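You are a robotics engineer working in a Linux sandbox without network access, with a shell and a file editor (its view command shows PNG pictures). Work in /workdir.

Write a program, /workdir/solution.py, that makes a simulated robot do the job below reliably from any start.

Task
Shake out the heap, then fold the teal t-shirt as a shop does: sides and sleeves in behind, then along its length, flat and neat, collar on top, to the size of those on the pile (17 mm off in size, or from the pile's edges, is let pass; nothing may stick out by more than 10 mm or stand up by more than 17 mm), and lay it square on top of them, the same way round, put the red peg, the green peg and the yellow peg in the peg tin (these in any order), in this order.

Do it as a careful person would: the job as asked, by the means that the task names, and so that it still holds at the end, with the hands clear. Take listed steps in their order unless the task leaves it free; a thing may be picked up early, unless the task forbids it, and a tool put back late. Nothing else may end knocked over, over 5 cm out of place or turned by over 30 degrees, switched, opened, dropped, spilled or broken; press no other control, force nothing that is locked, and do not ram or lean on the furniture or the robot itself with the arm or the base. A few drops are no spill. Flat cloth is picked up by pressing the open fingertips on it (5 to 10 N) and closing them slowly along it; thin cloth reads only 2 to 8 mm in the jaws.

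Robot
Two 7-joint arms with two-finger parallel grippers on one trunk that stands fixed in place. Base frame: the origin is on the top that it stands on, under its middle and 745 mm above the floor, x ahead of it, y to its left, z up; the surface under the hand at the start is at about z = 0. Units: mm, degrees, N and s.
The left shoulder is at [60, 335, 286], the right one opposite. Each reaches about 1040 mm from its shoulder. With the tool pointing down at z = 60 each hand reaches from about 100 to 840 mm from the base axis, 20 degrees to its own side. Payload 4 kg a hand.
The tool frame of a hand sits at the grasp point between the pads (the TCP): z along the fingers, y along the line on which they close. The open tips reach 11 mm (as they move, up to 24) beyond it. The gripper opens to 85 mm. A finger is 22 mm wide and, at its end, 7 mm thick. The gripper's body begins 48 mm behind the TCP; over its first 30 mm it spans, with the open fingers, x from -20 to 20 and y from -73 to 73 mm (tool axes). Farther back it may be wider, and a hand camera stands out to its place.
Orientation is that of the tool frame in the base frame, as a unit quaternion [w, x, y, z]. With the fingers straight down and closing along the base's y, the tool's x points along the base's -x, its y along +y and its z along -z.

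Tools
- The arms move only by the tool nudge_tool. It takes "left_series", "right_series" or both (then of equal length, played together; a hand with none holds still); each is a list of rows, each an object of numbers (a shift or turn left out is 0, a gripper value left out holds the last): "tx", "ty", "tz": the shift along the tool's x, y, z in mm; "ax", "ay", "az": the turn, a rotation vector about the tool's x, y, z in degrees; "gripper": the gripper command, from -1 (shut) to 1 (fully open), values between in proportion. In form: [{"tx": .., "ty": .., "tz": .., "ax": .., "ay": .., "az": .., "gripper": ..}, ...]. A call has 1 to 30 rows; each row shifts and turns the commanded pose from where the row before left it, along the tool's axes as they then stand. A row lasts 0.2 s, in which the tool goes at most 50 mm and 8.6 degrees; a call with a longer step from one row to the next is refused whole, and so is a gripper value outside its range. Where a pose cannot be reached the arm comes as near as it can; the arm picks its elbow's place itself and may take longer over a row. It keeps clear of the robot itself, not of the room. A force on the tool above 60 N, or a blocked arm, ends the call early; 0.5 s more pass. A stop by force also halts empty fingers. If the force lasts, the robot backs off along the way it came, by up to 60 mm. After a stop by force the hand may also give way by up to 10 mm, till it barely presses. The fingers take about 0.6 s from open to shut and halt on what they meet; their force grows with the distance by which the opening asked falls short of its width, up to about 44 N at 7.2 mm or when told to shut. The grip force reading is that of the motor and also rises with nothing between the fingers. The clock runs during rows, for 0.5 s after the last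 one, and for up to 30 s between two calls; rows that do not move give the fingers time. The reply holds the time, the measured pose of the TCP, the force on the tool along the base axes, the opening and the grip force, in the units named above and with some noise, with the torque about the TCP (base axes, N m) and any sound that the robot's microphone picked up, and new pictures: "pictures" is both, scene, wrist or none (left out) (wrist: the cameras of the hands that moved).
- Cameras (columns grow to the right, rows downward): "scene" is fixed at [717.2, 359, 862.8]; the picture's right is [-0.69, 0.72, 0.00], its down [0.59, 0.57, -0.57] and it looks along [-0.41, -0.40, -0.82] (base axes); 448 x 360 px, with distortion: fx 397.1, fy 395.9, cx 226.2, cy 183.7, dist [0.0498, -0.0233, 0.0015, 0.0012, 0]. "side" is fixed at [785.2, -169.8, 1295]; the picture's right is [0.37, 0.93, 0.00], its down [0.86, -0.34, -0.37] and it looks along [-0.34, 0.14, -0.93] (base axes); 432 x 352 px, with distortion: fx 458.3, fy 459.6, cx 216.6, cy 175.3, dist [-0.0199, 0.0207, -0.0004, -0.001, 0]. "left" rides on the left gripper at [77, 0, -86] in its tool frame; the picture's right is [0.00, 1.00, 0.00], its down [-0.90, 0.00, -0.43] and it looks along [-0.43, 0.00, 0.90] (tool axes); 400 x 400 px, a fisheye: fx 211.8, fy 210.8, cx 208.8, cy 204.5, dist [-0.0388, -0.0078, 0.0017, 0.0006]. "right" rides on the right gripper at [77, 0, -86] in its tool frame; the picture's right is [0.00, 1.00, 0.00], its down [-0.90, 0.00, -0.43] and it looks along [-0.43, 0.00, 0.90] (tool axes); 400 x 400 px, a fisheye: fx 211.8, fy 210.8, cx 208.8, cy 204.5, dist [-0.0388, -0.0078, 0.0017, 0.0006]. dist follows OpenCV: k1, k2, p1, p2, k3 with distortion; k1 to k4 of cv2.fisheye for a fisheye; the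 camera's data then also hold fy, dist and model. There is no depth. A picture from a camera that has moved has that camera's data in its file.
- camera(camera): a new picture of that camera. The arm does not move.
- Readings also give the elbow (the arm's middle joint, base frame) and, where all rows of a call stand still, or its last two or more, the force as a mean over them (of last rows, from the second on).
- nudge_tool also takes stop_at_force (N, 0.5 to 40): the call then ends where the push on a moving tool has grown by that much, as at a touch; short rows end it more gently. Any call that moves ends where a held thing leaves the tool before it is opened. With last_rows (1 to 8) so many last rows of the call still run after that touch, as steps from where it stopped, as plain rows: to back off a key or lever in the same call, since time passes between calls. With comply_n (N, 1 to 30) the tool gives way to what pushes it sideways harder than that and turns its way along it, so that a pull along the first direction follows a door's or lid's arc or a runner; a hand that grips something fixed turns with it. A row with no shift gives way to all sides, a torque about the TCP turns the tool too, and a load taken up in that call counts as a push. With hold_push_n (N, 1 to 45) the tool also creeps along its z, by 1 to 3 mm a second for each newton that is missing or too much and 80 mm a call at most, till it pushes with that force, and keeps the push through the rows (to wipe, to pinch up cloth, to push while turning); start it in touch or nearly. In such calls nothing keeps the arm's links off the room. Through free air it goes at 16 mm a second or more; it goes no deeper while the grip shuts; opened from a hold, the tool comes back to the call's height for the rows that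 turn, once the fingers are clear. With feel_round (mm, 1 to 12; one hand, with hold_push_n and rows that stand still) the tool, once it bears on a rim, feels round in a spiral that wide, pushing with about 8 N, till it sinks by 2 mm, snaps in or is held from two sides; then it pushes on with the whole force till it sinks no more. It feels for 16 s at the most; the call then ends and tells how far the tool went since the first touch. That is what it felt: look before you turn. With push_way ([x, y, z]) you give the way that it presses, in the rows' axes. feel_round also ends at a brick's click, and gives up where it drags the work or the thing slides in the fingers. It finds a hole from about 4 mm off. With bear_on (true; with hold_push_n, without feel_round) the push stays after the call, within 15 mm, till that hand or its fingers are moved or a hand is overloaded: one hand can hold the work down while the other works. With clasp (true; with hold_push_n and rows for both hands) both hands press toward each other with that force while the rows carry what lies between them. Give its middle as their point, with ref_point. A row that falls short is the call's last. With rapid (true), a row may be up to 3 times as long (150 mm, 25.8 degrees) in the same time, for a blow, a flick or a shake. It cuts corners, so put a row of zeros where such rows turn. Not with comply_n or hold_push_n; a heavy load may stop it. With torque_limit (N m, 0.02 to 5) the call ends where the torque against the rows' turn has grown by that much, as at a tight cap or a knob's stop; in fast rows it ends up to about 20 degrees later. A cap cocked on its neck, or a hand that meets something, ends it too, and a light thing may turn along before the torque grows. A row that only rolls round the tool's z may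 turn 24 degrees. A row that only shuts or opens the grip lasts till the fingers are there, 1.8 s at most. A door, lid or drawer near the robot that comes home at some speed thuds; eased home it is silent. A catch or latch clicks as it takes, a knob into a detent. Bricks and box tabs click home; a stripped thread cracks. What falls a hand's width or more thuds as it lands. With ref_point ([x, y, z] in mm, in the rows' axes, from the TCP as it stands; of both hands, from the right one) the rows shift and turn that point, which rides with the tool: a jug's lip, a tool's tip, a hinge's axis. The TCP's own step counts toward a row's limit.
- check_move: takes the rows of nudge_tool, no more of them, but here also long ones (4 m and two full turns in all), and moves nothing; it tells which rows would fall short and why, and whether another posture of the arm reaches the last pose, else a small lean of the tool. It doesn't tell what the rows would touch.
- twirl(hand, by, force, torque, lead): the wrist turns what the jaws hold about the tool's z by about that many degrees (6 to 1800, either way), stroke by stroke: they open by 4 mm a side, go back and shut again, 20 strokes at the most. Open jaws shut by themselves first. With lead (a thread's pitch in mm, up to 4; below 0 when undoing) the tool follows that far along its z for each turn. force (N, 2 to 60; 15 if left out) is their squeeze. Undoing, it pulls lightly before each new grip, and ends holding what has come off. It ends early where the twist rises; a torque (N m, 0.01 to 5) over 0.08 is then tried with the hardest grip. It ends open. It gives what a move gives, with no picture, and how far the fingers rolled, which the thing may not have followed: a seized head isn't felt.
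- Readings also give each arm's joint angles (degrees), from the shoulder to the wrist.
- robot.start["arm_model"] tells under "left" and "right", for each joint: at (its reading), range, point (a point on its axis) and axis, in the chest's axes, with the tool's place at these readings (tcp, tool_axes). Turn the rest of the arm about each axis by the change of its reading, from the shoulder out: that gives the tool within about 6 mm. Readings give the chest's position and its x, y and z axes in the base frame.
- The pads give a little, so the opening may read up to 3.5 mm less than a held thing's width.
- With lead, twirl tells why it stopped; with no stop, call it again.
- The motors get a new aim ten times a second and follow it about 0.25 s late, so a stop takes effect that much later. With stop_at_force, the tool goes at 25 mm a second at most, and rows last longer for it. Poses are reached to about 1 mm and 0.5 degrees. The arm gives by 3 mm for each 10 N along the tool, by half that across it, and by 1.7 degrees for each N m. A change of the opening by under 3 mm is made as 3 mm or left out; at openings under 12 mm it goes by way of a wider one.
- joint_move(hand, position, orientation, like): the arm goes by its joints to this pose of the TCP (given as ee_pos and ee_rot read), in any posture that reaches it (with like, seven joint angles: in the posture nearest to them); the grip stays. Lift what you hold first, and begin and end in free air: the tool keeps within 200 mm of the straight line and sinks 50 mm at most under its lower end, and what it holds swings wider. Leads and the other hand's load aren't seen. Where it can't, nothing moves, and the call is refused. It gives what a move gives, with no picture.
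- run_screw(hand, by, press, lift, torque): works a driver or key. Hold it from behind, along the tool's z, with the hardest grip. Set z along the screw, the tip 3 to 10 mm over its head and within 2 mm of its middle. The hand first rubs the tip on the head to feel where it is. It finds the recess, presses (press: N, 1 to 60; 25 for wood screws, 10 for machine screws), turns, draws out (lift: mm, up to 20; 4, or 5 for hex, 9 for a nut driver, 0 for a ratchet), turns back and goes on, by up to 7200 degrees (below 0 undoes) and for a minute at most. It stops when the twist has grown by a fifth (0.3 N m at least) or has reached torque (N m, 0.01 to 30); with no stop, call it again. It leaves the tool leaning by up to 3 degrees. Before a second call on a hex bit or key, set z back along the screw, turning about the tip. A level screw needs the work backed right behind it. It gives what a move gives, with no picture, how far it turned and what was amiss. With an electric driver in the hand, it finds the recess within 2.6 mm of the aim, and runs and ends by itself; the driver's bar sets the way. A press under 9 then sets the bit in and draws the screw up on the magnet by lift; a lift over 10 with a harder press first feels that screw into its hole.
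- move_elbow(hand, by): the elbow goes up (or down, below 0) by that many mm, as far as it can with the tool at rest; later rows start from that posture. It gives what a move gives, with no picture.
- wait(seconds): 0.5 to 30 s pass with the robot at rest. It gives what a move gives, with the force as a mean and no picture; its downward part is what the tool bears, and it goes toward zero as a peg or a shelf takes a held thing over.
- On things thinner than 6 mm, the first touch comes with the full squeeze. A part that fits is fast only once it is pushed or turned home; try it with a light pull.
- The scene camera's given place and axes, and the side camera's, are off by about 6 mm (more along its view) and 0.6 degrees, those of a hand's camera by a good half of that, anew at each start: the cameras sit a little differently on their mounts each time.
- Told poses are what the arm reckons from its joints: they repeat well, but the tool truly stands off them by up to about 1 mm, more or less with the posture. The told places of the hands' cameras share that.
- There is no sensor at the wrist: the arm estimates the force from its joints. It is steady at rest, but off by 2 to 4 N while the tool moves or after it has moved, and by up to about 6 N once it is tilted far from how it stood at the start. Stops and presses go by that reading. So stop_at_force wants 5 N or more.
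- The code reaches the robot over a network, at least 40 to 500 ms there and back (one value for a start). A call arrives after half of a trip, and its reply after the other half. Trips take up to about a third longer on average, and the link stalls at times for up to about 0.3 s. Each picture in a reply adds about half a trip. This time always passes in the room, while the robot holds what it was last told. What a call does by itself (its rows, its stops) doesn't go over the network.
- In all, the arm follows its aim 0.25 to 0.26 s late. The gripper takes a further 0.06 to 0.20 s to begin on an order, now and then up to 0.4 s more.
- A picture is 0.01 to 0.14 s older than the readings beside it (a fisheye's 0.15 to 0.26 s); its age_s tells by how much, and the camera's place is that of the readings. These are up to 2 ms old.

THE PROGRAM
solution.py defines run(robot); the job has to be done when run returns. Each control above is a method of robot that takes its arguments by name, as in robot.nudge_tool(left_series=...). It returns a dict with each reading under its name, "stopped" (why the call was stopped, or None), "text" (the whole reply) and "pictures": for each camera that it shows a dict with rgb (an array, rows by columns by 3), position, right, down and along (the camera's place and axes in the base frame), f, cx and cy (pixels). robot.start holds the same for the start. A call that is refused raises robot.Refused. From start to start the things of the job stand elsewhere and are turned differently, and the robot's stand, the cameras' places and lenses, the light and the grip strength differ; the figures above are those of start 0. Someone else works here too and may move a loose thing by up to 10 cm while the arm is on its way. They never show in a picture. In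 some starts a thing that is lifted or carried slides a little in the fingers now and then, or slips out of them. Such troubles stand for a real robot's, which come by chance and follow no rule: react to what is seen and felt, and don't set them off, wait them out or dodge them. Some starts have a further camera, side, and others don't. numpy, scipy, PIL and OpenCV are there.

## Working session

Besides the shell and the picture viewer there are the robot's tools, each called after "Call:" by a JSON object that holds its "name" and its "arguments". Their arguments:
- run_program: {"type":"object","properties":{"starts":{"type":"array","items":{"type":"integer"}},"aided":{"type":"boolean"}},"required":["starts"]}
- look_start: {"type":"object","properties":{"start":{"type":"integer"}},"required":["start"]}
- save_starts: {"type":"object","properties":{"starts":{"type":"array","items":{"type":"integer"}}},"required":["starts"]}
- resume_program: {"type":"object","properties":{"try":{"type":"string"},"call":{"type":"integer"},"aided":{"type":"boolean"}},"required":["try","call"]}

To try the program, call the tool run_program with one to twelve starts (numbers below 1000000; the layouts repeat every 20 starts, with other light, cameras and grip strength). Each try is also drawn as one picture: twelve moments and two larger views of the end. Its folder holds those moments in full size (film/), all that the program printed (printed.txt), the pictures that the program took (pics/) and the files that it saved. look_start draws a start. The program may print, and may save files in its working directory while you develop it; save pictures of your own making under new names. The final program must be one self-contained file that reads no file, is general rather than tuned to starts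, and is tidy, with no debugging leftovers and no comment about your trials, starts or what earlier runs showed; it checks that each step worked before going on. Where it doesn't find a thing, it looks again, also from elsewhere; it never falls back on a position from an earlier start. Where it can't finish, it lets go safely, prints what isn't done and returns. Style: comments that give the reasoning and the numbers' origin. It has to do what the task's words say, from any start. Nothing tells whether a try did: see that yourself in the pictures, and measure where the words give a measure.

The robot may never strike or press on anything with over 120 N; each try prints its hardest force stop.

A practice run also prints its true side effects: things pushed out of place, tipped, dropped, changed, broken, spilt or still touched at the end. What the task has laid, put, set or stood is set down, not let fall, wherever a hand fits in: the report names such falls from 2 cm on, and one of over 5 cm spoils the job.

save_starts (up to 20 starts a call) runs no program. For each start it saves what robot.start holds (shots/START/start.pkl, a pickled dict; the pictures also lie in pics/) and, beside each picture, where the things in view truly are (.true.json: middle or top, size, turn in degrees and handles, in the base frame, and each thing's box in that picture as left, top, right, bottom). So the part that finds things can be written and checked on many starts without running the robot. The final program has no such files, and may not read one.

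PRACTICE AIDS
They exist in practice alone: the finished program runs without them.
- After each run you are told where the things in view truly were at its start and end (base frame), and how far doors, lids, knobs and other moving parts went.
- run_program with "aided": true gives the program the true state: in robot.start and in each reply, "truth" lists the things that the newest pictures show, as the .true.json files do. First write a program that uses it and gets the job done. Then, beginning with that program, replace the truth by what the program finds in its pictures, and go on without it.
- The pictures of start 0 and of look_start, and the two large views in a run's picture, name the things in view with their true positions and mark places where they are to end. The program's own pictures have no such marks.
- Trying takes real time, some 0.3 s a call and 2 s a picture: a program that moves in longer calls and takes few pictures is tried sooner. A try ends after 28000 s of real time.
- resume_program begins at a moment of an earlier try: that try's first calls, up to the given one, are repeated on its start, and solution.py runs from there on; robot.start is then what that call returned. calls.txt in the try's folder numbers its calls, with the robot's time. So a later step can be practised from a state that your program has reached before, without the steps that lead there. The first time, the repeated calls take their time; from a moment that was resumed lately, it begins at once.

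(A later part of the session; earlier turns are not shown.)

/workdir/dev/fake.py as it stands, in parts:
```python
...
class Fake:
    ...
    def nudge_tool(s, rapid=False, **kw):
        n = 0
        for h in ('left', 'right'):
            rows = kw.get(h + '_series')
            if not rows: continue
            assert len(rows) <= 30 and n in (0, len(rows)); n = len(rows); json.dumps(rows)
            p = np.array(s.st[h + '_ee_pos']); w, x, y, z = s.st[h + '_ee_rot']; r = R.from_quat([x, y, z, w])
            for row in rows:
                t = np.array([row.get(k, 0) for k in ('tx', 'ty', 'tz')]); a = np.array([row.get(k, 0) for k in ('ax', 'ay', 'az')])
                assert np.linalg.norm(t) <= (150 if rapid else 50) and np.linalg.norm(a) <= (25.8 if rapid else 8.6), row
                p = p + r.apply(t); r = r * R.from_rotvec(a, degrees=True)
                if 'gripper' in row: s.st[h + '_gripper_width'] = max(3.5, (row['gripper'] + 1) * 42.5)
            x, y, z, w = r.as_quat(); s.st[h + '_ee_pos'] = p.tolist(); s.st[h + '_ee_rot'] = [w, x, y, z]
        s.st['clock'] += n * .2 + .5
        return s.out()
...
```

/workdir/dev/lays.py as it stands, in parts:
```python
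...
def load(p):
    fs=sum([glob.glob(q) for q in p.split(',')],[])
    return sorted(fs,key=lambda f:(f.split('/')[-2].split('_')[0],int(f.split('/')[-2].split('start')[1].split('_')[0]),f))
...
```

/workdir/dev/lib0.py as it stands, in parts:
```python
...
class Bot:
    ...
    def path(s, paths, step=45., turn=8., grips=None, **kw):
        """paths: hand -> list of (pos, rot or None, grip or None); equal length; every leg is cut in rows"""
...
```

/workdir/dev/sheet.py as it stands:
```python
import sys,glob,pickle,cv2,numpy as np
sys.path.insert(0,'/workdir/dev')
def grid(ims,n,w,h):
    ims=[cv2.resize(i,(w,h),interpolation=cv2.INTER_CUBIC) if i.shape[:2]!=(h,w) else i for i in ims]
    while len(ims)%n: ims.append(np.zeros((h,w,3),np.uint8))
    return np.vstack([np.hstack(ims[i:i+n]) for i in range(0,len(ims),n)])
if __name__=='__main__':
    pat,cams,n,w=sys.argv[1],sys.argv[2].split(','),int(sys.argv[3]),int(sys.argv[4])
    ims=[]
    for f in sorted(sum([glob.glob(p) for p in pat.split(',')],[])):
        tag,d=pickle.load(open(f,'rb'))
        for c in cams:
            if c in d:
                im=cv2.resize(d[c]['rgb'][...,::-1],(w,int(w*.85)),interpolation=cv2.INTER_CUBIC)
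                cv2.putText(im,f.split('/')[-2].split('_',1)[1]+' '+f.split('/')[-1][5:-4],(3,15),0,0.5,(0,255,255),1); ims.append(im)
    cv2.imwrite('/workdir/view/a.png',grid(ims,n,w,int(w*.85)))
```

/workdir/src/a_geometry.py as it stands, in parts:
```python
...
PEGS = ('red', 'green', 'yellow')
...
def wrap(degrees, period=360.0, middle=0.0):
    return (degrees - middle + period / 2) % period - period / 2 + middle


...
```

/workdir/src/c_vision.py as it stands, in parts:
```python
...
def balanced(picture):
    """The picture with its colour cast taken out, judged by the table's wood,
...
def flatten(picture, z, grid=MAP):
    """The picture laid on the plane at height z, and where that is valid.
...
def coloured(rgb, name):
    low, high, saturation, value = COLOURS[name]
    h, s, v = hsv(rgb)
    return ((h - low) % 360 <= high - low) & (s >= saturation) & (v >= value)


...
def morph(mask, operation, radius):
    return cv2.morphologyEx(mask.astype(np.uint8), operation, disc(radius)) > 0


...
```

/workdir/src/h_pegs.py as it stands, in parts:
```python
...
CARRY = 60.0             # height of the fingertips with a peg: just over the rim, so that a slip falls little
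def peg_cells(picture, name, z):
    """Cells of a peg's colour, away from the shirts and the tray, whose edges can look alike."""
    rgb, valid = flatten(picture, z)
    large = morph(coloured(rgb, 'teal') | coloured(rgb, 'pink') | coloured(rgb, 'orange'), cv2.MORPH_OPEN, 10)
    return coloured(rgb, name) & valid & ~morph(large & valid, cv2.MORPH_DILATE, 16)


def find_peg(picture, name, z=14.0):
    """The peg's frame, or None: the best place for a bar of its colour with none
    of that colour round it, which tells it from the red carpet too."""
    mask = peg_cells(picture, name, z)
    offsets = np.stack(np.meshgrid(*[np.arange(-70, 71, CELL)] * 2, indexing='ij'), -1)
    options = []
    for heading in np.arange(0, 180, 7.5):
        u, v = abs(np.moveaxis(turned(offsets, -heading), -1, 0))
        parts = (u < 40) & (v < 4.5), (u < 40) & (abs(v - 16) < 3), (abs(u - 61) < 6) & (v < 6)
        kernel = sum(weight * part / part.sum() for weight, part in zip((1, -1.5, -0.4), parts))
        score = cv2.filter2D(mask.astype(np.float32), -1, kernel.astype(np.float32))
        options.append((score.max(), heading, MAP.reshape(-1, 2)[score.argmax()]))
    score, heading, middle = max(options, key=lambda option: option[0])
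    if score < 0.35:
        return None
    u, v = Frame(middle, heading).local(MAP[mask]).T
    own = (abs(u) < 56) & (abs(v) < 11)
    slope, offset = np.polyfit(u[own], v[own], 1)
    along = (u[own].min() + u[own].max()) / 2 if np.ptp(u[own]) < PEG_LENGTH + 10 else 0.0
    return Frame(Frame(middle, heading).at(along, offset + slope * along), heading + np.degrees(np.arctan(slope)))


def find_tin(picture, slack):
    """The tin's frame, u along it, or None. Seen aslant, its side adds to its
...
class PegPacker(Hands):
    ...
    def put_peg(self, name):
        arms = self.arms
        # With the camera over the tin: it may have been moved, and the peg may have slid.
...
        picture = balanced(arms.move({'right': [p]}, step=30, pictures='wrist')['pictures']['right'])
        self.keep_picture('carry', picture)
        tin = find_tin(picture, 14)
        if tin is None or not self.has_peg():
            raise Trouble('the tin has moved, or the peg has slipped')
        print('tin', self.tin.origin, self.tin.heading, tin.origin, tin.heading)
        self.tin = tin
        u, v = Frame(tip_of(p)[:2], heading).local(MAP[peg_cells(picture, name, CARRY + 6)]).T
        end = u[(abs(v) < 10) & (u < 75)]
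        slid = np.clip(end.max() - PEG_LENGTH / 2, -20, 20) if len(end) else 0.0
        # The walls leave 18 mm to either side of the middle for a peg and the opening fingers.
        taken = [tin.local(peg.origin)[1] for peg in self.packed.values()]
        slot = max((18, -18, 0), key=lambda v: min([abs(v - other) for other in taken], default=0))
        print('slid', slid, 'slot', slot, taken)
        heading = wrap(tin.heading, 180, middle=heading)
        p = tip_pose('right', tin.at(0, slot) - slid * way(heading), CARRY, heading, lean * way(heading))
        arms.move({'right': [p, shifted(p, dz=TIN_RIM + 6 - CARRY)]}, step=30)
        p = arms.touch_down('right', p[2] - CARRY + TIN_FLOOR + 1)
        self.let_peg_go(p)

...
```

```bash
                print(trouble)
                if not isinstance(trouble, Missed):
                    ends = swap = None
                self.abandon()
            self.look()
        raise Trouble('the shirt would not lie open')

    def in_lane(self, frame):
        ends = self.lane.local(frame.at([0, LENGTH], 0))
        return abs(ends[:, 1]).max() < 50 and abs(ends[0, 0]) < 55

    def hem_spots(self, hem, width):
        """Across the hem, 14 mm in from each side seam, so that both layers come."""
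        spots = []
        for side in (1, -1):
            u, v = hem.local(self.shirt.rim).T
            near = np.hypot(u, v - side * width / 2) < 90
            if not near.any():
                return None
            corner = np.argmax(np.where(near, side * v - u, -999))
            for inward in range(14, 45, 6):
                start = hem.at(u[corner] + 60, v[corner] - side * inward)
                edge = self.shirt.edge(start, -way(hem.heading), 90)
                spot = Spot(start - (edge - 10) * way(hem.heading), hem.heading + 180, freedom=30)
                if not self.table.cramped(spot.xy, spot.outward, spot.opening):
                    spots.append(spot)
                    break
            else:
                return None
        return spots

    def hem_pass(self, hem, spots, wanted):
        """Lift by the hem, shake, and lay down again towards the robot.

        The face on top stays on top if the left hand has the hem's left corner,
        and is turned under if the hands are crossed over. Where the wrong face
        would come up, the hem is laid down a quarter turn on instead, so that
        the hands can change places.
        """
        options = []
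        for crossed in (False, True):
            held = dict(zip(HANDS, spots[::-1] if crossed else spots))
            then = wrap(self.lane.heading - hem.heading + 180 * crossed)
            wrong = wanted is not None and crossed != wanted
            options.append((pinch_poses(held, then)[0] + 8 * max(0, abs(then) - 110) + 150 * wrong, held, then, wrong))
        _, held, then, wrong = min(options, key=lambda option: option[0])
        grips = self.pinch(held, then, pinned=V.get('hem_pinned', 0.5), least=2.3)
        headings = {hand: grips[hand][3] + then for hand in HANDS}
        half = WIDTH / 2 - 15
        self.hoist(grips, half - 4, headings)
        picture = self.shake(half - 4, headings)
        self.keep_picture('hanging', picture)
        print('hem pass', round(then), wanted, wrong, self.print_shows(picture))
        if wrong or (wanted is None and self.print_shows(picture)):
            return self.lay_across(half, headings)
        # The shoulders come down 50 mm beyond their place, so that they are dragged flat.
        self.carry([self.pair(LENGTH + V.get('beyond', 65), 0, 410, half, headings, lean=15), self.pair(100, 0, 40, half, headings),
                    self.pair(25, 0, 9, half, headings), self.pair(25, 0, 6, half - 2, headings)])
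        return self.let_lie(-way(self.lane.heading)), None

    def print_shows(self, picture):
        """Whether the print is seen on the far face of the hanging shirt, which would come up."""
        v, z = np.meshgrid(np.arange(-130, 130, CELL), np.arange(70, 330, CELL))
        uv = project(picture, np.dstack([self.lane.at(HOIST, v), z])).astype(np.float32)
        rgb = cv2.remap(picture['rgb'], uv[..., 0], uv[..., 1], cv2.INTER_LINEAR)
        within = ndimage.binary_fill_holes(morph(coloured(rgb, 'teal'), cv2.MORPH_CLOSE, 8))
        return (coloured(rgb, 'print') & within).sum() * CELL ** 2 > 400

    def shoulder_spots(self, frame):
        spots = {}
        for hand in HANDS:
            start = frame.at(300, SIDE[hand] * V.get('shoulder_v', 125))
            edge = self.shirt.edge(start, way(frame.heading), 150)
            spots[hand] = Spot(start + (edge - 10) * way(frame.heading), frame.heading, freedom=15)
        return None if any(self.table.cramped(s.xy, s.outward, s.opening) for s in spots.values()) else spots

    def shoulder_pass(self, spots):
        grips = self.pinch(spots, pinned=0.5)
        headings = {hand: grips[hand][3] for hand in HANDS}
        half = np.linalg.norm(spots['left'].xy - spots['right'].xy) / 2
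        self.hoist(grips, half - 3, headings)
        self.shake(half - 3, headings)
        return self.lay_away(half, headings, 365, wipe=True)

    def tip_spots(self, ends, tried):
        """Two sharp corners far apart. After a lay that showed no hem, one of them
        lies well off the line by which the shirt hung, so that the next lay differs."""
        shirt = self.shirt
        found = []
        places = shirt.tips() + [(xy, 0.62) for xy in shirt.rim[::20]]
        for xy, share in places:
            outward = shirt.outward(xy)
            for bite in (14, 24):
                spot = Spot(xy - bite * outward, bearing(outward), freedom=15)
                if not self.table.cramped(spot.xy, spot.outward, spot.opening):
                    again = sum(np.linalg.norm(spot.xy - old) < 12 for old in tried)
                    found.append((spot, 400 * share + bite + 40 * again, {hand: spot.poses(hand)[0][0] for hand in HANDS}))
                    break
        options = []
        for left, left_cost, left_reach in found:
            for right, right_cost, right_reach in found:
                span = left.xy - right.xy
                distance, aslant = np.linalg.norm(span), abs(wrap(bearing(span) - 90))
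                # Hands in file need more room than hands abreast.
                if distance < 150 + 2 * max(0, aslant - 45) or aslant > 100:
                    continue
                cost = (left_cost + right_cost + 0.7 * (left_reach['left'] + right_reach['right'])
                        - min(distance, 330) + 0.2 * aslant)
                if ends is not None:
                    off = abs(Frame(ends[0], bearing(ends[1] - ends[0])).local([left.xy, right.xy])[:, 1])
                    cost += -min(off.max(), 170) + 0.5 * off.min()
                options.append((cost, {'left': left, 'right': right}))
        for _, spots in sorted(options, key=lambda option: option[0])[:12]:
            poses = pinch_poses(spots)[1]
            if gap(*poses.values()) > 20 and self.arms.reaches(together([
                    {hand: shifted(p, dz=dz) for hand, p in poses.items()} for dz in (130, 0)])):
                return spots
        raise Trouble('no two corners of the shirt can be reached')

    def tip_pass(self, spots):
        """Lift by two corners, draw them apart till the cloth is taut, shake, lay down."""
        grips = self.pinch(spots, pinned=0.3)
        half = np.linalg.norm(grips['left'][:2] - grips['right'][:2]) / 2
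        headings = dict.fromkeys(HANDS, self.lane.heading)
        self.hoist(grips, half, headings)

        def pull():
            return (self.arms.force('right') - self.arms.force('left'))[:2] @ way(self.lane.heading + 90) / 2

        # No two points of the shirt lie more than 540 mm apart; it stretches by 3 mm a newton.
        while pull() < 4 and half < 265:
            half += 25 if half < 190 else 15
            self.carry([self.pair(HOIST, 0, HIGH, half, headings, lean=15)], loaded=True)
            self.check_grip()
        half -= 6 + np.clip(1.6 * (pull() - 2.5), 0, 20)
        print('half', half)
        self.shake(half, headings)
        # A wide span is from sleeve to sleeve, and the hem hangs 340 mm below it.
        return self.lay_away(half, headings, 340 if half > 175 else 420)

    def hoist(self, grips, half, headings):
        self.carry([{hand: shifted(p, dz=45) for hand, p in grips.items()},
                    self.pair(HOIST, 0, HIGH, half, headings, lean=15)])
        self.check_grip()

    def shake(self, half, headings):
        self.carry([self.pair(HOIST, 0, HIGH + dz, half, headings, lean=15) for dz in (0, -80, 20, -80, 20, 0)],
                   step=140, rapid=True, pictures='scene')
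        self.check_grip()
        return balanced(self.arms.read['pictures']['scene'])

    def lay_away(self, half, headings, hanging, wipe=False):
        """Up the lane. The lower edge comes down at a flat angle, which keeps it
        from curling; nearer than x = 185 the cloth would swing against the trunk."""
        first, last = max(-80, 185 - self.lane.origin[0]), min(hanging + 20, LENGTH - 35)
        spans = np.arange(half, 60, -5)
        room = sample(self.table.room, self.lane.at(np.array([[[last]], [[last - 70]]]), np.array([[1], [-1]]) * spans))
        fits = spans[room.min((0, 1)) > 28]
        narrow = fits[0] if len(fits) else min(half, 130)
        self.carry([self.pair(first, 0, hanging + 25, half, headings, lean=15),
                    self.pair(first + 190, 0, hanging - 100, half, headings, lean=8),
                    self.pair(last - 120, 0, 110, half, headings),
                    self.pair(last - 35, 0, 30, narrow, headings), self.pair(last, 0, 7, narrow - 2, headings)])
        return self.let_lie(way(self.lane.heading) if wipe else None)

    def across(self, half, headings, turn):
        """The way to lay the hem along the lane, on the side nearer to both arms.
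        The arms pass each other only low down, so the turn is ended there."""
        side = -1 if self.lane.at(HOIST, 0)[1] > 0 else 1
        stations = ((-60, 440, 0.4), (-120, 240, 0.9), (80, 35, 1.0), (105, 7, 1.0))
        return side, [self.pair(165, side * v, z, half, {hand: headings[hand] + share * turn for hand in HANDS}, share * turn)
                      for v, z, share in stations]

    def lay_across(self, half, headings):
        for turn in (-90, 90) if self.lane.at(HOIST, 0)[1] > 0 else (90, -90):
            side, path = self.across(half, headings, turn)
            if self.arms.reaches(together(path)):
                break
        self.carry(path)
        ends = self.let_lie(side * way(self.lane.heading + 90), 22)
        return ends, Frame(np.mean(ends, 0), self.lane.heading - 90 * side)

    def let_lie(self, outward, wipe=45):
        ends = [self.arms.position(hand)[:2] for hand in HANDS]
        self.release(wipe=None if outward is None or V.get('no_wipe') else wipe * outward)
        return ends


# The most that an open shirt may be amiss: in mm, and the share of it that is creased.
FLAT = {'narrow': 14, 'short': 14, 'skew': 25, 'ragged': 11, 'creased': 9}
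E
cat > src/g_fold.py <<'E'


# ------------------------------------------------------------------ folding

PILE_TOP = 51.0


class Folder(Opener):

    def find_pile(self):
        """From straight above, where the pile's sides do not show."""
        pink = largest(agreed([flatten(p, PILE_TOP) for p in self.pictures], lambda rgb: coloured(rgb, 'pink')))
        found = pile_top(self.view_from_above(MAP[pink].mean(0), 340), PILE_TOP) if pink.any() else None
        if found is None:
            raise Trouble('the pile was not found')
        self.pile, length, width = found
        self.pile.heading = wrap(self.pile.heading, 180)
        # The outline seen from above is that of the flat top, inside the rounded edges.
        self.length, self.width = length + 11, width + 11
        print('pile', self.pile.origin, found[0].heading, length, width)

    def turn_over(self, grips, across, radii, ends, height, lean):
        """Carry the pinched edge over its fold.

        across is the way from the edge to the fold and on, radii the cloth
        between each hand and the fold, ends how far each hand travels.
        """
        path = []
        for angle in np.arange(22.5, 181, 22.5):
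            c, s = way(angle)
            share = (1 - c) / 2
            poses = {}
            for hand, p in grips.items():
                # Under the circle round the fold, so that the cloth never pulls.
                rise = min(0.9 * radii[hand] * s, 0.8 * radii[hand] * (1 - abs(c)) + 30 * s)
                poses[hand] = tip_pose(hand, tip_of(p)[:2] + across * ends[hand] * share, rise + height * share ** 0.5,
                                       p[3], p[4:] - across * lean * angle / 180)
            path.append(poses)
        return path

    def side_spots(self, frame, side):
        """At the hem's corner and on the sleeve, where they lie farthest out."""
        out = way(frame.heading + 90 * side)

        def best(places):
            options = []
            for u, extra in places:
                edge = self.shirt.edge(frame.at(u, 0), out)
                for bite in (9, 15, 21):
                    spot = Spot(frame.at(u, side * (edge - bite)), bearing(out))
                    options.append((20 * self.table.cramped(spot.xy, spot.outward, 40) + bite + extra - 0.3 * edge, spot))
            return min(options, key=lambda option: option[0])[1]

        near = best([(22, 0), (34, 6), (50, 20)])
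        far = best([(u, 0.15 * abs(u - V.get('sleeve', 340))) for u in range(280, 371, 10)])
        return min((dict(zip(order, (near, far))) for order in (HANDS, HANDS[::-1])),
                   key=lambda held: pinch_poses(held)[0] + 10 * (held[HANDS[side < 0]] is near))

    def fold_side(self, frame, side, line):
        """Fold one side over; line(u) is how far from the middle the fold is to lie."""
        out = way(frame.heading + 90 * side)
        spots = self.side_spots(frame, side)
        grips = self.pinch(spots)
        radii, ends = {}, {}
        for hand, spot in spots.items():
            u, v = frame.local(spot.xy)
            radii[hand] = side * v - spot.opening / 2 - line(u)
            ends[hand] = side * frame.local(tip_of(grips[hand]))[1] - (line(u) - radii[hand] + V.get('loop', 8))
        print('side', side, {hand: (frame.local(s.xy), line(frame.local(s.xy)[0])) for hand, s in spots.items()}, radii, ends)
        self.carry(self.turn_over(grips, -out, radii, ends, V.get('height', 18), V.get('lean', 40)), step=30)
        self.check_grip()
        self.release(opening=30, wipe=-V['wipe'] * out if V.get('wipe') else None)

    def strip_edges(self, frame, side):
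        return np.array([self.shirt.edge(frame.at(u, 0), way(frame.heading + 90 * side)) for u in STATIONS])

    def again(self, step, *arguments):
        """A pinch that missed has spoilt nothing: look, and try once more."""
        for tries in (2, 1, 0):
            try:
                return step(*arguments)
            except Missed as missed:
                print(missed)
                if not tries:
                    raise
                self.release()
                self.look(z=8)

    def fold_sides(self, frame):
        """The strip is made 8 mm narrower at the hem, which goes underneath and must not show."""
        def width(u):
            return self.width - 8 * (300 - u) / 300

        first = V.get('first', -1)
        self.again(self.fold_side, frame, first, lambda u: width(u) / 2)
        self.look(z=6)
        print('edges', self.strip_edges(frame, 1).round(), self.strip_edges(frame, -1).round())
        done = np.poly1d(np.polyfit(STATIONS, self.strip_edges(frame, first), 1))
        self.again(self.fold_side, frame, -first, lambda u: width(u) / 2 + np.clip(width(u) / 2 - done(u), -12, 12))
        self.look(z=8)
        print('edges', self.strip_edges(frame, 1).round(), self.strip_edges(frame, -1).round())

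    def end_spots(self, frame, opening, bite, floor, v):
        """The two corners at the far end of the strip or the folded shirt."""
        out = way(frame.heading)
        spots = {}
        for hand in HANDS:
            start = frame.at(0, SIDE[hand] * v)
            spots[hand] = Spot(start + (self.shirt.edge(start, out) - bite) * out, frame.heading, opening, floor=floor)
        return spots

    def fold_length(self, heading):
        """Bring the shoulders over the hem, which turns the chest up."""
        frame, length, width = package(self.shirt.mask, heading)
        print('strip', frame.origin, frame.heading, length, width)
        out = way(frame.heading)
        spots = self.end_spots(frame, V.get('open2', 46), V.get('bite2', 14), 1.5, 72)
        grips = self.pinch(spots)
        line = length / 2 - self.length - V.get('allow', 20)
        radii, ends = {}, {}
        for hand, spot in spots.items():
            radii[hand] = frame.local(spot.xy)[0] - spot.opening / 2 - line
            ends[hand] = frame.local(tip_of(grips[hand]))[0] - (line - radii[hand])
        # The hands come no nearer to the trunk than x = 240: first draw the strip away as far as that takes.
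        pull = max(0, 240 - min(tip_of(grips[hand])[0] - ends[hand] * out[0] for hand in HANDS))
        print('length', line, radii, ends, pull)
        drawn = {hand: tip_pose(hand, tip_of(p)[:2] + pull * out, 8, p[3], p[4:]) for hand, p in grips.items()}
        self.carry([drawn] + self.turn_over(drawn, -out, radii, ends, V.get('height2', 14), V.get('lean2', 10)), step=30)
        self.check_grip()
        self.release(opening=30, wipe=-V.get('wipe2', 45) * out if V.get('wipe2', 45) else None)

    def transfer_path(self, frame, length, grips, hang):
        """Peel the folded shirt off the table, and the way to lay it on the pile."""
        half = np.linalg.norm(grips['left'][:2] - grips['right'][:2]) / 2
        start = np.mean([frame.local(tip_of(p))[0] for p in grips.values()])

        def over(place, u, z):
            return {hand: tip_pose(hand, place.at(u, SIDE[hand] * half), z, grips[hand][3] + place.heading - frame.heading,
                                   -SIDE[hand] * 6 * way(place.heading + 90)) for hand in HANDS}

        first = -self.length / 2 - V.get('over', 20)
        last = start - length / 2 + self.length / 2 + (length - self.length) / 2 + V.get('drag', 8)
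        lift = [over(frame, start - 25, 50), over(frame, start - 0.7 * hang, hang + 10),
                over(frame, start - 0.7 * hang, hang + PILE_TOP + 50), over(self.pile, first, hang + PILE_TOP + 50)]
        lay = [over(self.pile, first, hang + PILE_TOP + 15), over(self.pile, first + 70, hang + PILE_TOP - 30),
               over(self.pile, last - 30, PILE_TOP + 40), over(self.pile, last, PILE_TOP + V.get('height3', 14))]
        return lift, lay

    def transfer(self, heading):
        frame, length, width = package(self.shirt.mask, heading)
        print('package', frame.origin, frame.heading, length, width)
        opening = V.get('wide', 56)
        spots = self.end_spots(frame, opening, opening / 2 - 12, 3, V.get('v', 70))
        grips = self.pinch(spots, self.pile.heading - frame.heading)
        lift, lay = self.transfer_path(frame, length, grips, length - opening + 20)
        self.carry(lift, step=35)
        self.check_grip()
        self.carry(lay, step=25)
        self.check_grip()
        self.release(opening=40, wipe=V.get('wipe3', 40) * way(self.pile.heading) if V.get('wipe3', 40) else None)


STATIONS = np.array([30, 90, 150, 210, 270, 330, 375])       # where the strip's width is measured
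E
cat > src/i_job.py <<'E'


class Job(Folder, PegPacker):

    def survey(self):
        """Bring both cameras over the heap, and choose the lane."""
        pictures = [balanced(p) for p in self.robot.start['pictures'].values()]
        teal = [flatten(p, 30) for p in pictures]
        votes = sum((coloured(rgb, 'teal') & valid).astype(int) for rgb, valid in teal)
        heap = largest(morph(votes >= min(2, votes.max()), cv2.MORPH_OPEN, 6))
        y = np.clip(MAP[heap].mean(0)[1], -250, 250) if votes.any() and heap.any() else 0.0
        apart = {hand: pose([400, y + SIDE[hand] * 210], 380, self.arms.goal[hand][3]) for hand in HANDS}
        self.carry([apart])
        for hand in HANDS:
            self.arms.repose(hand, pose(apart[hand], 380))
        self.look(y)
        self.lane = self.table.lane()
        print('lane', self.lane.origin, self.lane.heading)
E
python3 - <<'E'
s=open('/workdir/src/a_geometry.py').read()
s=s.replace("PEGS = (","SHOULDER = {hand: np.array([60.0, 335 * SIDE[hand], 286]) for hand in HANDS}\nPEGS = (")
s=s.replace("[60, 335 * SIDE[hand], 286]\n    length","SHOULDER[hand]\n    length")
open('/workdir/src/a_geometry.py','w').write(s)
s=open('/workdir/src/c_vision.py').read()
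s=s.replace("""'ragged': np.sort(abs(fit.fun))[-4:].mean()}""","""'ragged': np.sort(abs(fit.fun))[-4:].mean(), 'creased': 100 * self.creases()}""")
open('/workdir/src/c_vision.py','w').write(s)
s=open('/workdir/src/d_table.py').read()
s=s.replace("u = np.array([0, 25, 90,","u = np.array([-40, 0, 25, 90,").replace("v = np.array([160, 180,","v = np.array([140, 160, 180,")
open('/workdir/src/d_table.py','w').write(s)
s=open('/workdir/src/h_pegs.py').read()
s=s.replace("""        for xy in [near] * (near is not None) + [None] * 0:
            found = find(self.view_from_above(xy, 155))
            if found and np.linalg.norm(found.origin - xy) < 40:
                return found
""","""        if near is not None:
            found = find(self.view_from_above(near, 155))
            if found and np.linalg.norm(found.origin - near) < 40:
                return found
""")
s=s.replace("""        picture = self.view_from_above(self.tin.origin, 155)
        self.packed = {name: peg for name in PEGS for peg in [find_peg(picture, name, TIN_FLOOR + 8)]
                       if peg and self.in_tin(peg)}
""","""        self.pegs = {name: find_peg(self.picture, name, TIN_FLOOR + 8) for name in PEGS}
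        self.packed = {name: peg for name, peg in self.pegs.items() if peg and self.in_tin(peg)}
""")
s=s.replace("peg = self.search(lambda picture: find_peg(picture, name))","peg = self.search(lambda picture: find_peg(picture, name), self.pegs[name] and self.pegs[name].origin)")
s=s.replace("""        heading = wrap(self.tin.heading, 180, middle=arms.goal['right'][3])
        p = tip_pose('right', self.tin.origin - 77 * way(heading), CARRY, heading)
""","""        grip = arms.goal['right']
        lean = grip[4:] @ way(grip[3])
        heading = wrap(self.tin.heading, 180, middle=grip[3])
        p = tip_pose('right', self.tin.origin - 77 * way(heading), CARRY, heading, lean * way(heading))
""")
s=s.replace("- slid * way(heading), CARRY, heading)","- slid * way(heading), CARRY, heading, lean * way(heading))")
open('/workdir/src/h_pegs.py','w').write(s)

s=open('/workdir/dev/harness.py').read()
a=s.index('def snapping'); b=s.index('def harness')
s=s[:a]+'''def _keep_look(self, y, z):
    more = {}
    keep(_last[0].replace('_', ''), [self.arms.read['pictures'][h] for h in HANDS], yc=y, more=more, lane=self.lane and (self.lane.origin, self.lane.heading), z=z)
Hands.keep_look = _keep_look
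Hands.keep_picture = lambda self, tag, p: keep(tag, [p], quiet=True, lane=self.lane and (self.lane.origin, self.lane.heading))
'''+s[b:]
s=s.replace("def keep(tag, pictures, **more):","def keep(tag, pictures, quiet=False, **more):").replace("    print('SNAP', _snaps[0], tag, t and","    print('SNAP', _snaps[0], tag, t and not quiet and")
s=s.replace("in ('move', 'carry')","in ('move', 'carry', 'insist')").replace("if 'clock' in rep:","if 'left_ee_pos' in rep and name != 'check_move':")
open('/workdir/dev/harness.py','w').write(s)
s=open('/workdir/dev/fake.py').read()
s=s.replace("    def wait(","    def check_move(s, **kw): json.dumps(kw); return {'text': 'fine'}\n    def wait(")
open('/workdir/dev/fake.py','w').write(s)
E
cat > dev/e5.py <<'E'

def dry(J):
    A = J.arms; L = J.lane
    def chk(name, legs):
        r = SPY.check_move(**A.series(A.plan(legs, 400, 60))); print('DRY', name, {k: v for k, v in r.items() if k != 'truth'} if name == 'swap-90 90 -90' else r['text'][:330].replace('\n', ' | '))
    half = 143
    for hl, hr in ((90, -90), (-90, -90), (90, 90), (-90, 90)):
        H = {'left': hl + L.heading, 'right': hr + L.heading}
        top = J.pair(HOIST, 0, HIGH, half, H, lean=15)
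        for turn in (-90, 90):
            side, path = J.across(half, H, turn); chk(f'swap{turn} {hl} {hr}', together([top] + path))
        chk(f'hemlay {hl} {hr}', together([top, J.pair(LENGTH + 65, 0, 410, half, H, lean=15), J.pair(100, 0, 40, half, H), J.pair(25, 0, 6, half, H), J.pair(-20, 0, 6, half, H), J.pair(-20, 0, 76, half, H)]))
    H = dict.fromkeys(HANDS, L.heading); first = max(-80, 185 - L.origin[0])
    for h, hang in ((235, 340), (125, 365), (100, 420)):
        chk(f'away {h}', together([J.pair(HOIST, 0, HIGH, h, H, lean=15), J.pair(first, 0, hang + 25, h, H, lean=15), J.pair(first + 190, 0, hang - 100, h, H, lean=8), J.pair(385, 0, 7, h, H)]))
    for side in (1, -1):
        out = way(L.heading + 90 * side)
        near, far = Spot(L.at(22, side * 149), bearing(out)), Spot(L.at(340, side * 200), bearing(out))
        for order in (HANDS, HANDS[::-1]):
            held = dict(zip(order, (near, far))); c, g = pinch_poses(held)
            R = dict(zip(order, (38, 88)))
            for lean in (10, 40):
                p = J.turn_over(g, -out, R, {h: 2 * R[h] for h in R}, 15, lean)
                chk(f'side{side} near={order[0]} cost{c:.0f} lean{lean}', together([{h: shifted(q, dz=130) for h, q in g.items()}, g] + p + [{h: shifted(q, *(-40 * out), 60) for h, q in p[-1].items()}]))
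    held = {h: Spot(L.at(400, SIDE[h] * 72), L.heading, 46) for h in HANDS}; c, g = pinch_poses(held); out = way(L.heading)
    pull = max(0, 240 - L.at(-40, 0)[0]); drawn = {h: tip_pose(h, tip_of(p)[:2] + pull * out, 8, p[3], p[4:]) for h, p in g.items()}
    p = J.turn_over(drawn, -out, dict.fromkeys(HANDS, 215), dict.fromkeys(HANDS, 440), 14, 10)
    chk(f'length {c:.0f} {pull:.0f} gap{gap(*g.values()):.0f} {[q[3] for q in g.values()]}', together([{h: shifted(q, dz=130) for h, q in g.items()}, g, drawn] + p + [{h: shifted(q, *(-45 * out), dz) for h, q in p[-1].items()} for dz in (0, 70)]))
    F = Frame(L.at(pull + 50, 0), L.heading); held = {h: Spot(F.at(96, SIDE[h] * 70), L.heading, 56) for h in HANDS}; c, g = pinch_poses(held, J.pile.heading - F.heading)
    lift, lay = J.transfer_path(F, 225, g, 190); out = way(J.pile.heading)
    chk(f'transfer {c:.0f} gap{min(gap(*q.values()) for q in lift + lay):.0f} {[q[3] for q in g.values()]}', together([{h: shifted(q, dz=130) for h, q in g.items()}, g] + lift + lay + [{h: shifted(q, *(40 * out), dz) for h, q in lay[-1].items()} for dz in (0, 70)]))
def main(robot):
    print('wall', time.time())
    J = Job(robot); J.survey(); J.find_pile(); J.look()
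    try: dry(J)
    except Exception: traceback.print_exc(file=sys.stdout)
    view = J.view_from_above
    def v(xy, z):
        p = view(xy, z); keep('pegview', [p], quiet=True); return p
    J.view_from_above = v
    J.pack_pegs(); J.park('right')
    print('wall', time.time())
run = harness(main)
E
cat dev/build.sh; dev/build.sh dev/e5.py; timeout 300 python3 dev/fake.py 0; cut -c1-200 /tmp/fk/x_start0/log.txt | grep -v '#' | tail -30
```

```text
#!/bin/bash
cd /workdir; cat src/[a-z]_*.py dev/harness.py "$@" > solution.py; python3 -c "import solution"
real 17 workdir/solution.py", line 1322, in pack_pegs
    raise Trouble('not in the tin: the %s peg' % ', the '.join(self.pegs_outside()))
solution.Trouble: not in the tin: the red, the green, the yellow peg

SNAP 19 pegview False
peg green [588.1 -91.5] 4.002047918394405
the green peg is not in the fingers
SNAP 20 pegview False
SNAP 21 pegview False
peg yellow [583.9 -26.2] 152.57135380124836
the yellow peg is not in the fingers
SNAP 22 pegview False
SNAP 23 pegview False
peg red [ 558.  -144.1] 172.1586860547563
the red peg is not in the fingers
SNAP 24 pegview False
SNAP 25 pegview False
peg green [588.1 -91.5] 4.002047918394405
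the green peg is not in the fingers
SNAP 26 pegview False
SNAP 27 pegview False
peg yellow [583.9 -26.2] 152.57135380124836
the yellow peg is not in the fingers
SNAP 28 pegview False
Traceback (most recent call last):
  File "/workdir/solution.py", line 1471, in run
    try: main(SPY)
         ~~~~^^^^^
  File "/workdir/solution.py", line 1516, in main
    J.pack_pegs(); J.park('right')
    ~~~~~~~~~~~^^
  File "/workdir/solution.py", line 1322, in pack_pegs
    raise Trouble('not in the tin: the %s peg' % ', the '.join(self.pegs_outside()))
solution.Trouble: not in the tin: the red, the green, the yellow peg
```

```bash
cd /workdir && sed -i "s/max(3.5, (row/max(float(os.environ.get('GRIP', 3.5)), (row/" dev/fake.py && GRIP=13 timeout 300 python3 dev/fake.py 0; grep -v '#\|SNAP\|DRY' /tmp/fk/x_start0/log.txt | cut -c1-160 | head -14; grep DRY /tmp/fk/x_start0/log.txt | tail -11; python3 - <<'E'
import json,glob,numpy as np,cv2,pickle,sys
sys.path[:0]=['dev']
from lays import *
for s in range(20):
    T={}
    for f in glob.glob(f'shots/{s}/pics/*.true.json'):
        for t in json.load(open(f))['things']:
            if 'centre' in t: T[t['name']]=t
    p=balanced(pickle.load(open(f'shots/{s}/start.pkl','rb'))['pictures']['side']); o=[]
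    for n in PEGS:
        f=find_peg(p,n); t=T[n+' peg']; o.append(f and (np.round(f.origin-t['centre'][:2]).astype(int).tolist(),round(wrap(f.heading-t['yaw'],180))))
    f=find_tin(p,40); t=T.get('peg tin'); o.append(f and t and (np.round(f.origin-t['centre'][:2]).astype(int).tolist(),round(wrap(f.heading-t['yaw'],180))))
    print(s,o)
E
```

```text
real 18 workdir/solution.py", line 1322, in pack_pegs
    raise Trouble('not in the tin: the %s peg' % ', the '.join(self.pegs_outside()))
solution.Trouble: not in the tin: the red, the green, the yellow peg

wall 1798314422.81396
lane [225. 216.] 3.0
pile [ 298.5 -111.4] -16.832067753922132 215.4707595710414 173.51317249454902
peg red [ 558.  -144.1] 172.1586860547563
tin [ 570.2 -230.3] 3.8140676021575928 [ 570.2 -230.3] 3.8140676021575928
slid 0.0 slot 18 []
peg green [588.1 -91.5] 4.002047918394405
tin [ 570.2 -230.3] 3.8140676021575928 [ 570.2 -230.3] 3.8140676021575928
slid 0.0 slot 18 []
peg yellow [583.9 -26.2] 152.57135380124836
tin [ 570.2 -230.3] 3.8140676021575928 [ 570.2 -230.3] 3.8140676021575928
slid 0.0 slot 18 []
peg red [ 558.  -144.1] 172.1586860547563
tin [ 570.2 -230.3] 3.8140676021575928 [ 570.2 -230.3] 3.8140676021575928
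DRY away 100 fine
DRY side1 near=left cost924 lean10 fine
DRY side1 near=left cost924 lean40 fine
DRY side1 near=right cost9 lean10 fine
DRY side1 near=right cost9 lean40 fine
DRY side-1 near=left cost0 lean10 fine
DRY side-1 near=left cost0 lean40 fine
DRY side-1 near=right cost0 lean10 fine
DRY side-1 near=right cost0 lean40 fine
DRY length 20 55 gap86 [93.0, -87.0] fine
DRY transfer 45 gap76 [93.0, -87.0] fine
0 [([7, -1], 0), ([8, -1], 0), ([5, 0], -1), ([9, -2], 0)]
1 [([-2, 1], -1), ([-1, 2], 0), ([-1, 3], 2), ([-2, 3], 0)]
2 [([-2, -2], 0), ([5, -2], 0), ([5, -3], 1), ([-1, 3], 0)]
3 [([-10, -2], 0), ([-9, -1], 0), ([-8, -2], 1), ([-8, 2], 0)]
4 [([-3, -1], -1), ([-6, 0], -1), ([-3, -2], 1), ([-5, 1], 0)]
5 [([5, 6], 0), ([5, 6], 0), ([7, 6], 0), ([1, 8], 0)]
6 [([-9, 0], 1), ([-9, 2], 0), ([-3, 5], -1), ([-6, 9], 0)]
7 [([-7, 3], 1), ([-18, 3], -1), ([-4, 5], 0), ([-5, 11], -1)]
8 [([-24, 4], 0), ([-23, 6], 0), ([-3, 6], -2), ([-8, 15], 0)]
9 [([-6, 5], 0), ([-4, 6], 0), ([0, 6], 0), ([-2, 10], 0)]
10 [([-16, -9], 0), ([-9, -6], 0), ([-9, -4], -1), None]
11 [([-538, 916], -14), ([-5, 2], -1), ([-9, 4], 0), ([-7, 9], 0)]
12 [([-5, 1], 1), ([-16, -5], 0), ([6, 2], 1), ([-3, 9], 0)]
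13 [([5, 0], 0), ([4, -1], 0), ([1, 1], -2), ([6, 1], -1)]
14 [([-6, -1], 0), ([-4, -3], 0), ([-5, -2], -1), ([-5, -1], -1)]
15 [([1, 1], 0), ([3, 1], -1), ([2, 4], 1), ([0, 4], 0)]
16 [([1, 3], 0), ([-1, 5], 0), ([2, 9], 0), ([-4, 6], 0)]
17 [([-1, -1], -1), ([-11, -5], -1), ([0, 0], 0), ([-9, 4], -1)]
18 [([13, -3], -3), ([3, -2], -1), ([9, -1], 0), ([1, 1], 1)]
19 [([-9, -5], 0), ([-8, -4], 1), ([-8, -5], 0), ([-8, -2], 1)]
```

```bash
cd /workdir && python3 - <<'E'
s=open('src/h_pegs.py').read()
s=s.replace('''    """Cells of a peg's colour, away from the shirts and the tray, whose edges can look alike."""
    rgb, valid = flatten(picture, z)
    large = morph(coloured(rgb, 'teal') | coloured(rgb, 'pink') | coloured(rgb, 'orange'), cv2.MORPH_OPEN, 10)
    return coloured(rgb, name) & valid & ~morph(large & valid, cv2.MORPH_DILATE, 16)
''','''    """Cells of a peg's colour, and the cells of which that can be told: in view, and
    away from the shirts and the tray, whose edges can look alike."""
    rgb, valid = flatten(picture, z)
    large = morph(coloured(rgb, 'teal') | coloured(rgb, 'pink') | coloured(rgb, 'orange'), cv2.MORPH_OPEN, 10)
    valid &= ~morph(large & valid, cv2.MORPH_DILATE, 12)
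    return coloured(rgb, name) & valid, valid
''')
s=s.replace("    mask = peg_cells(picture, name, z)\n","    mask, valid = peg_cells(picture, name, z)\n")
s=s.replace('''        parts = (u < 40) & (v < 4.5), (u < 40) & (abs(v - 16) < 3), (abs(u - 61) < 6) & (v < 6)
        kernel = sum(weight * part / part.sum() for weight, part in zip((1, -1.5, -0.4), parts))
        score = cv2.filter2D(mask.astype(np.float32), -1, kernel.astype(np.float32))
''','''        bar, flanks, ends = ((part / part.sum()).astype(np.float32) for part in (
            (u < 40) & (v < 4.5), (u < 40) & (abs(v - 16) < 3), (abs(u - 61) < 6) & (v < 6)))
        score = (cv2.filter2D(mask.astype(np.float32), -1, bar)
                 - cv2.filter2D((mask | ~valid).astype(np.float32), -1, 1.3 * flanks + 0.4 * ends))
''')
s=s.replace("peg_cells(picture, name, CARRY + 6)]","peg_cells(picture, name, CARRY + 6)[0]]")
open('src/h_pegs.py','w').write(s)
E
dev/build.sh dev/e5.py; GRIP=13 timeout 300 python3 dev/fake.py 11; grep -v '#\|SNAP\|DRY' /tmp/fk/x_start11/log.txt | cut -c1-160 | head -8
```

```text
real 32 workdir/solution.py", line 1325, in pack_pegs
    raise Trouble('not in the tin: the %s peg' % ', the '.join(self.pegs_outside()))
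solution.Trouble: not in the tin: the red, the green, the yellow peg

wall 1798314481.6644795
lane [245. -30.] 3.0
pile [ 340.7 -349.4] 29.972371140227438 210.60823180261707 171.7154690960749
peg red [ 613.  -381.7] 6.1720077216543965
tin [ 606.4 -472.2] 2.045419931411743 [ 606.4 -472.2] 2.045419931411743
slid 0.0 slot 18 []
peg green [ 667.7 -334.2] 165.31933766476573
tin [ 606.4 -472.2] 2.045419931411743 [ 606.4 -472.2] 2.045419931411743
```

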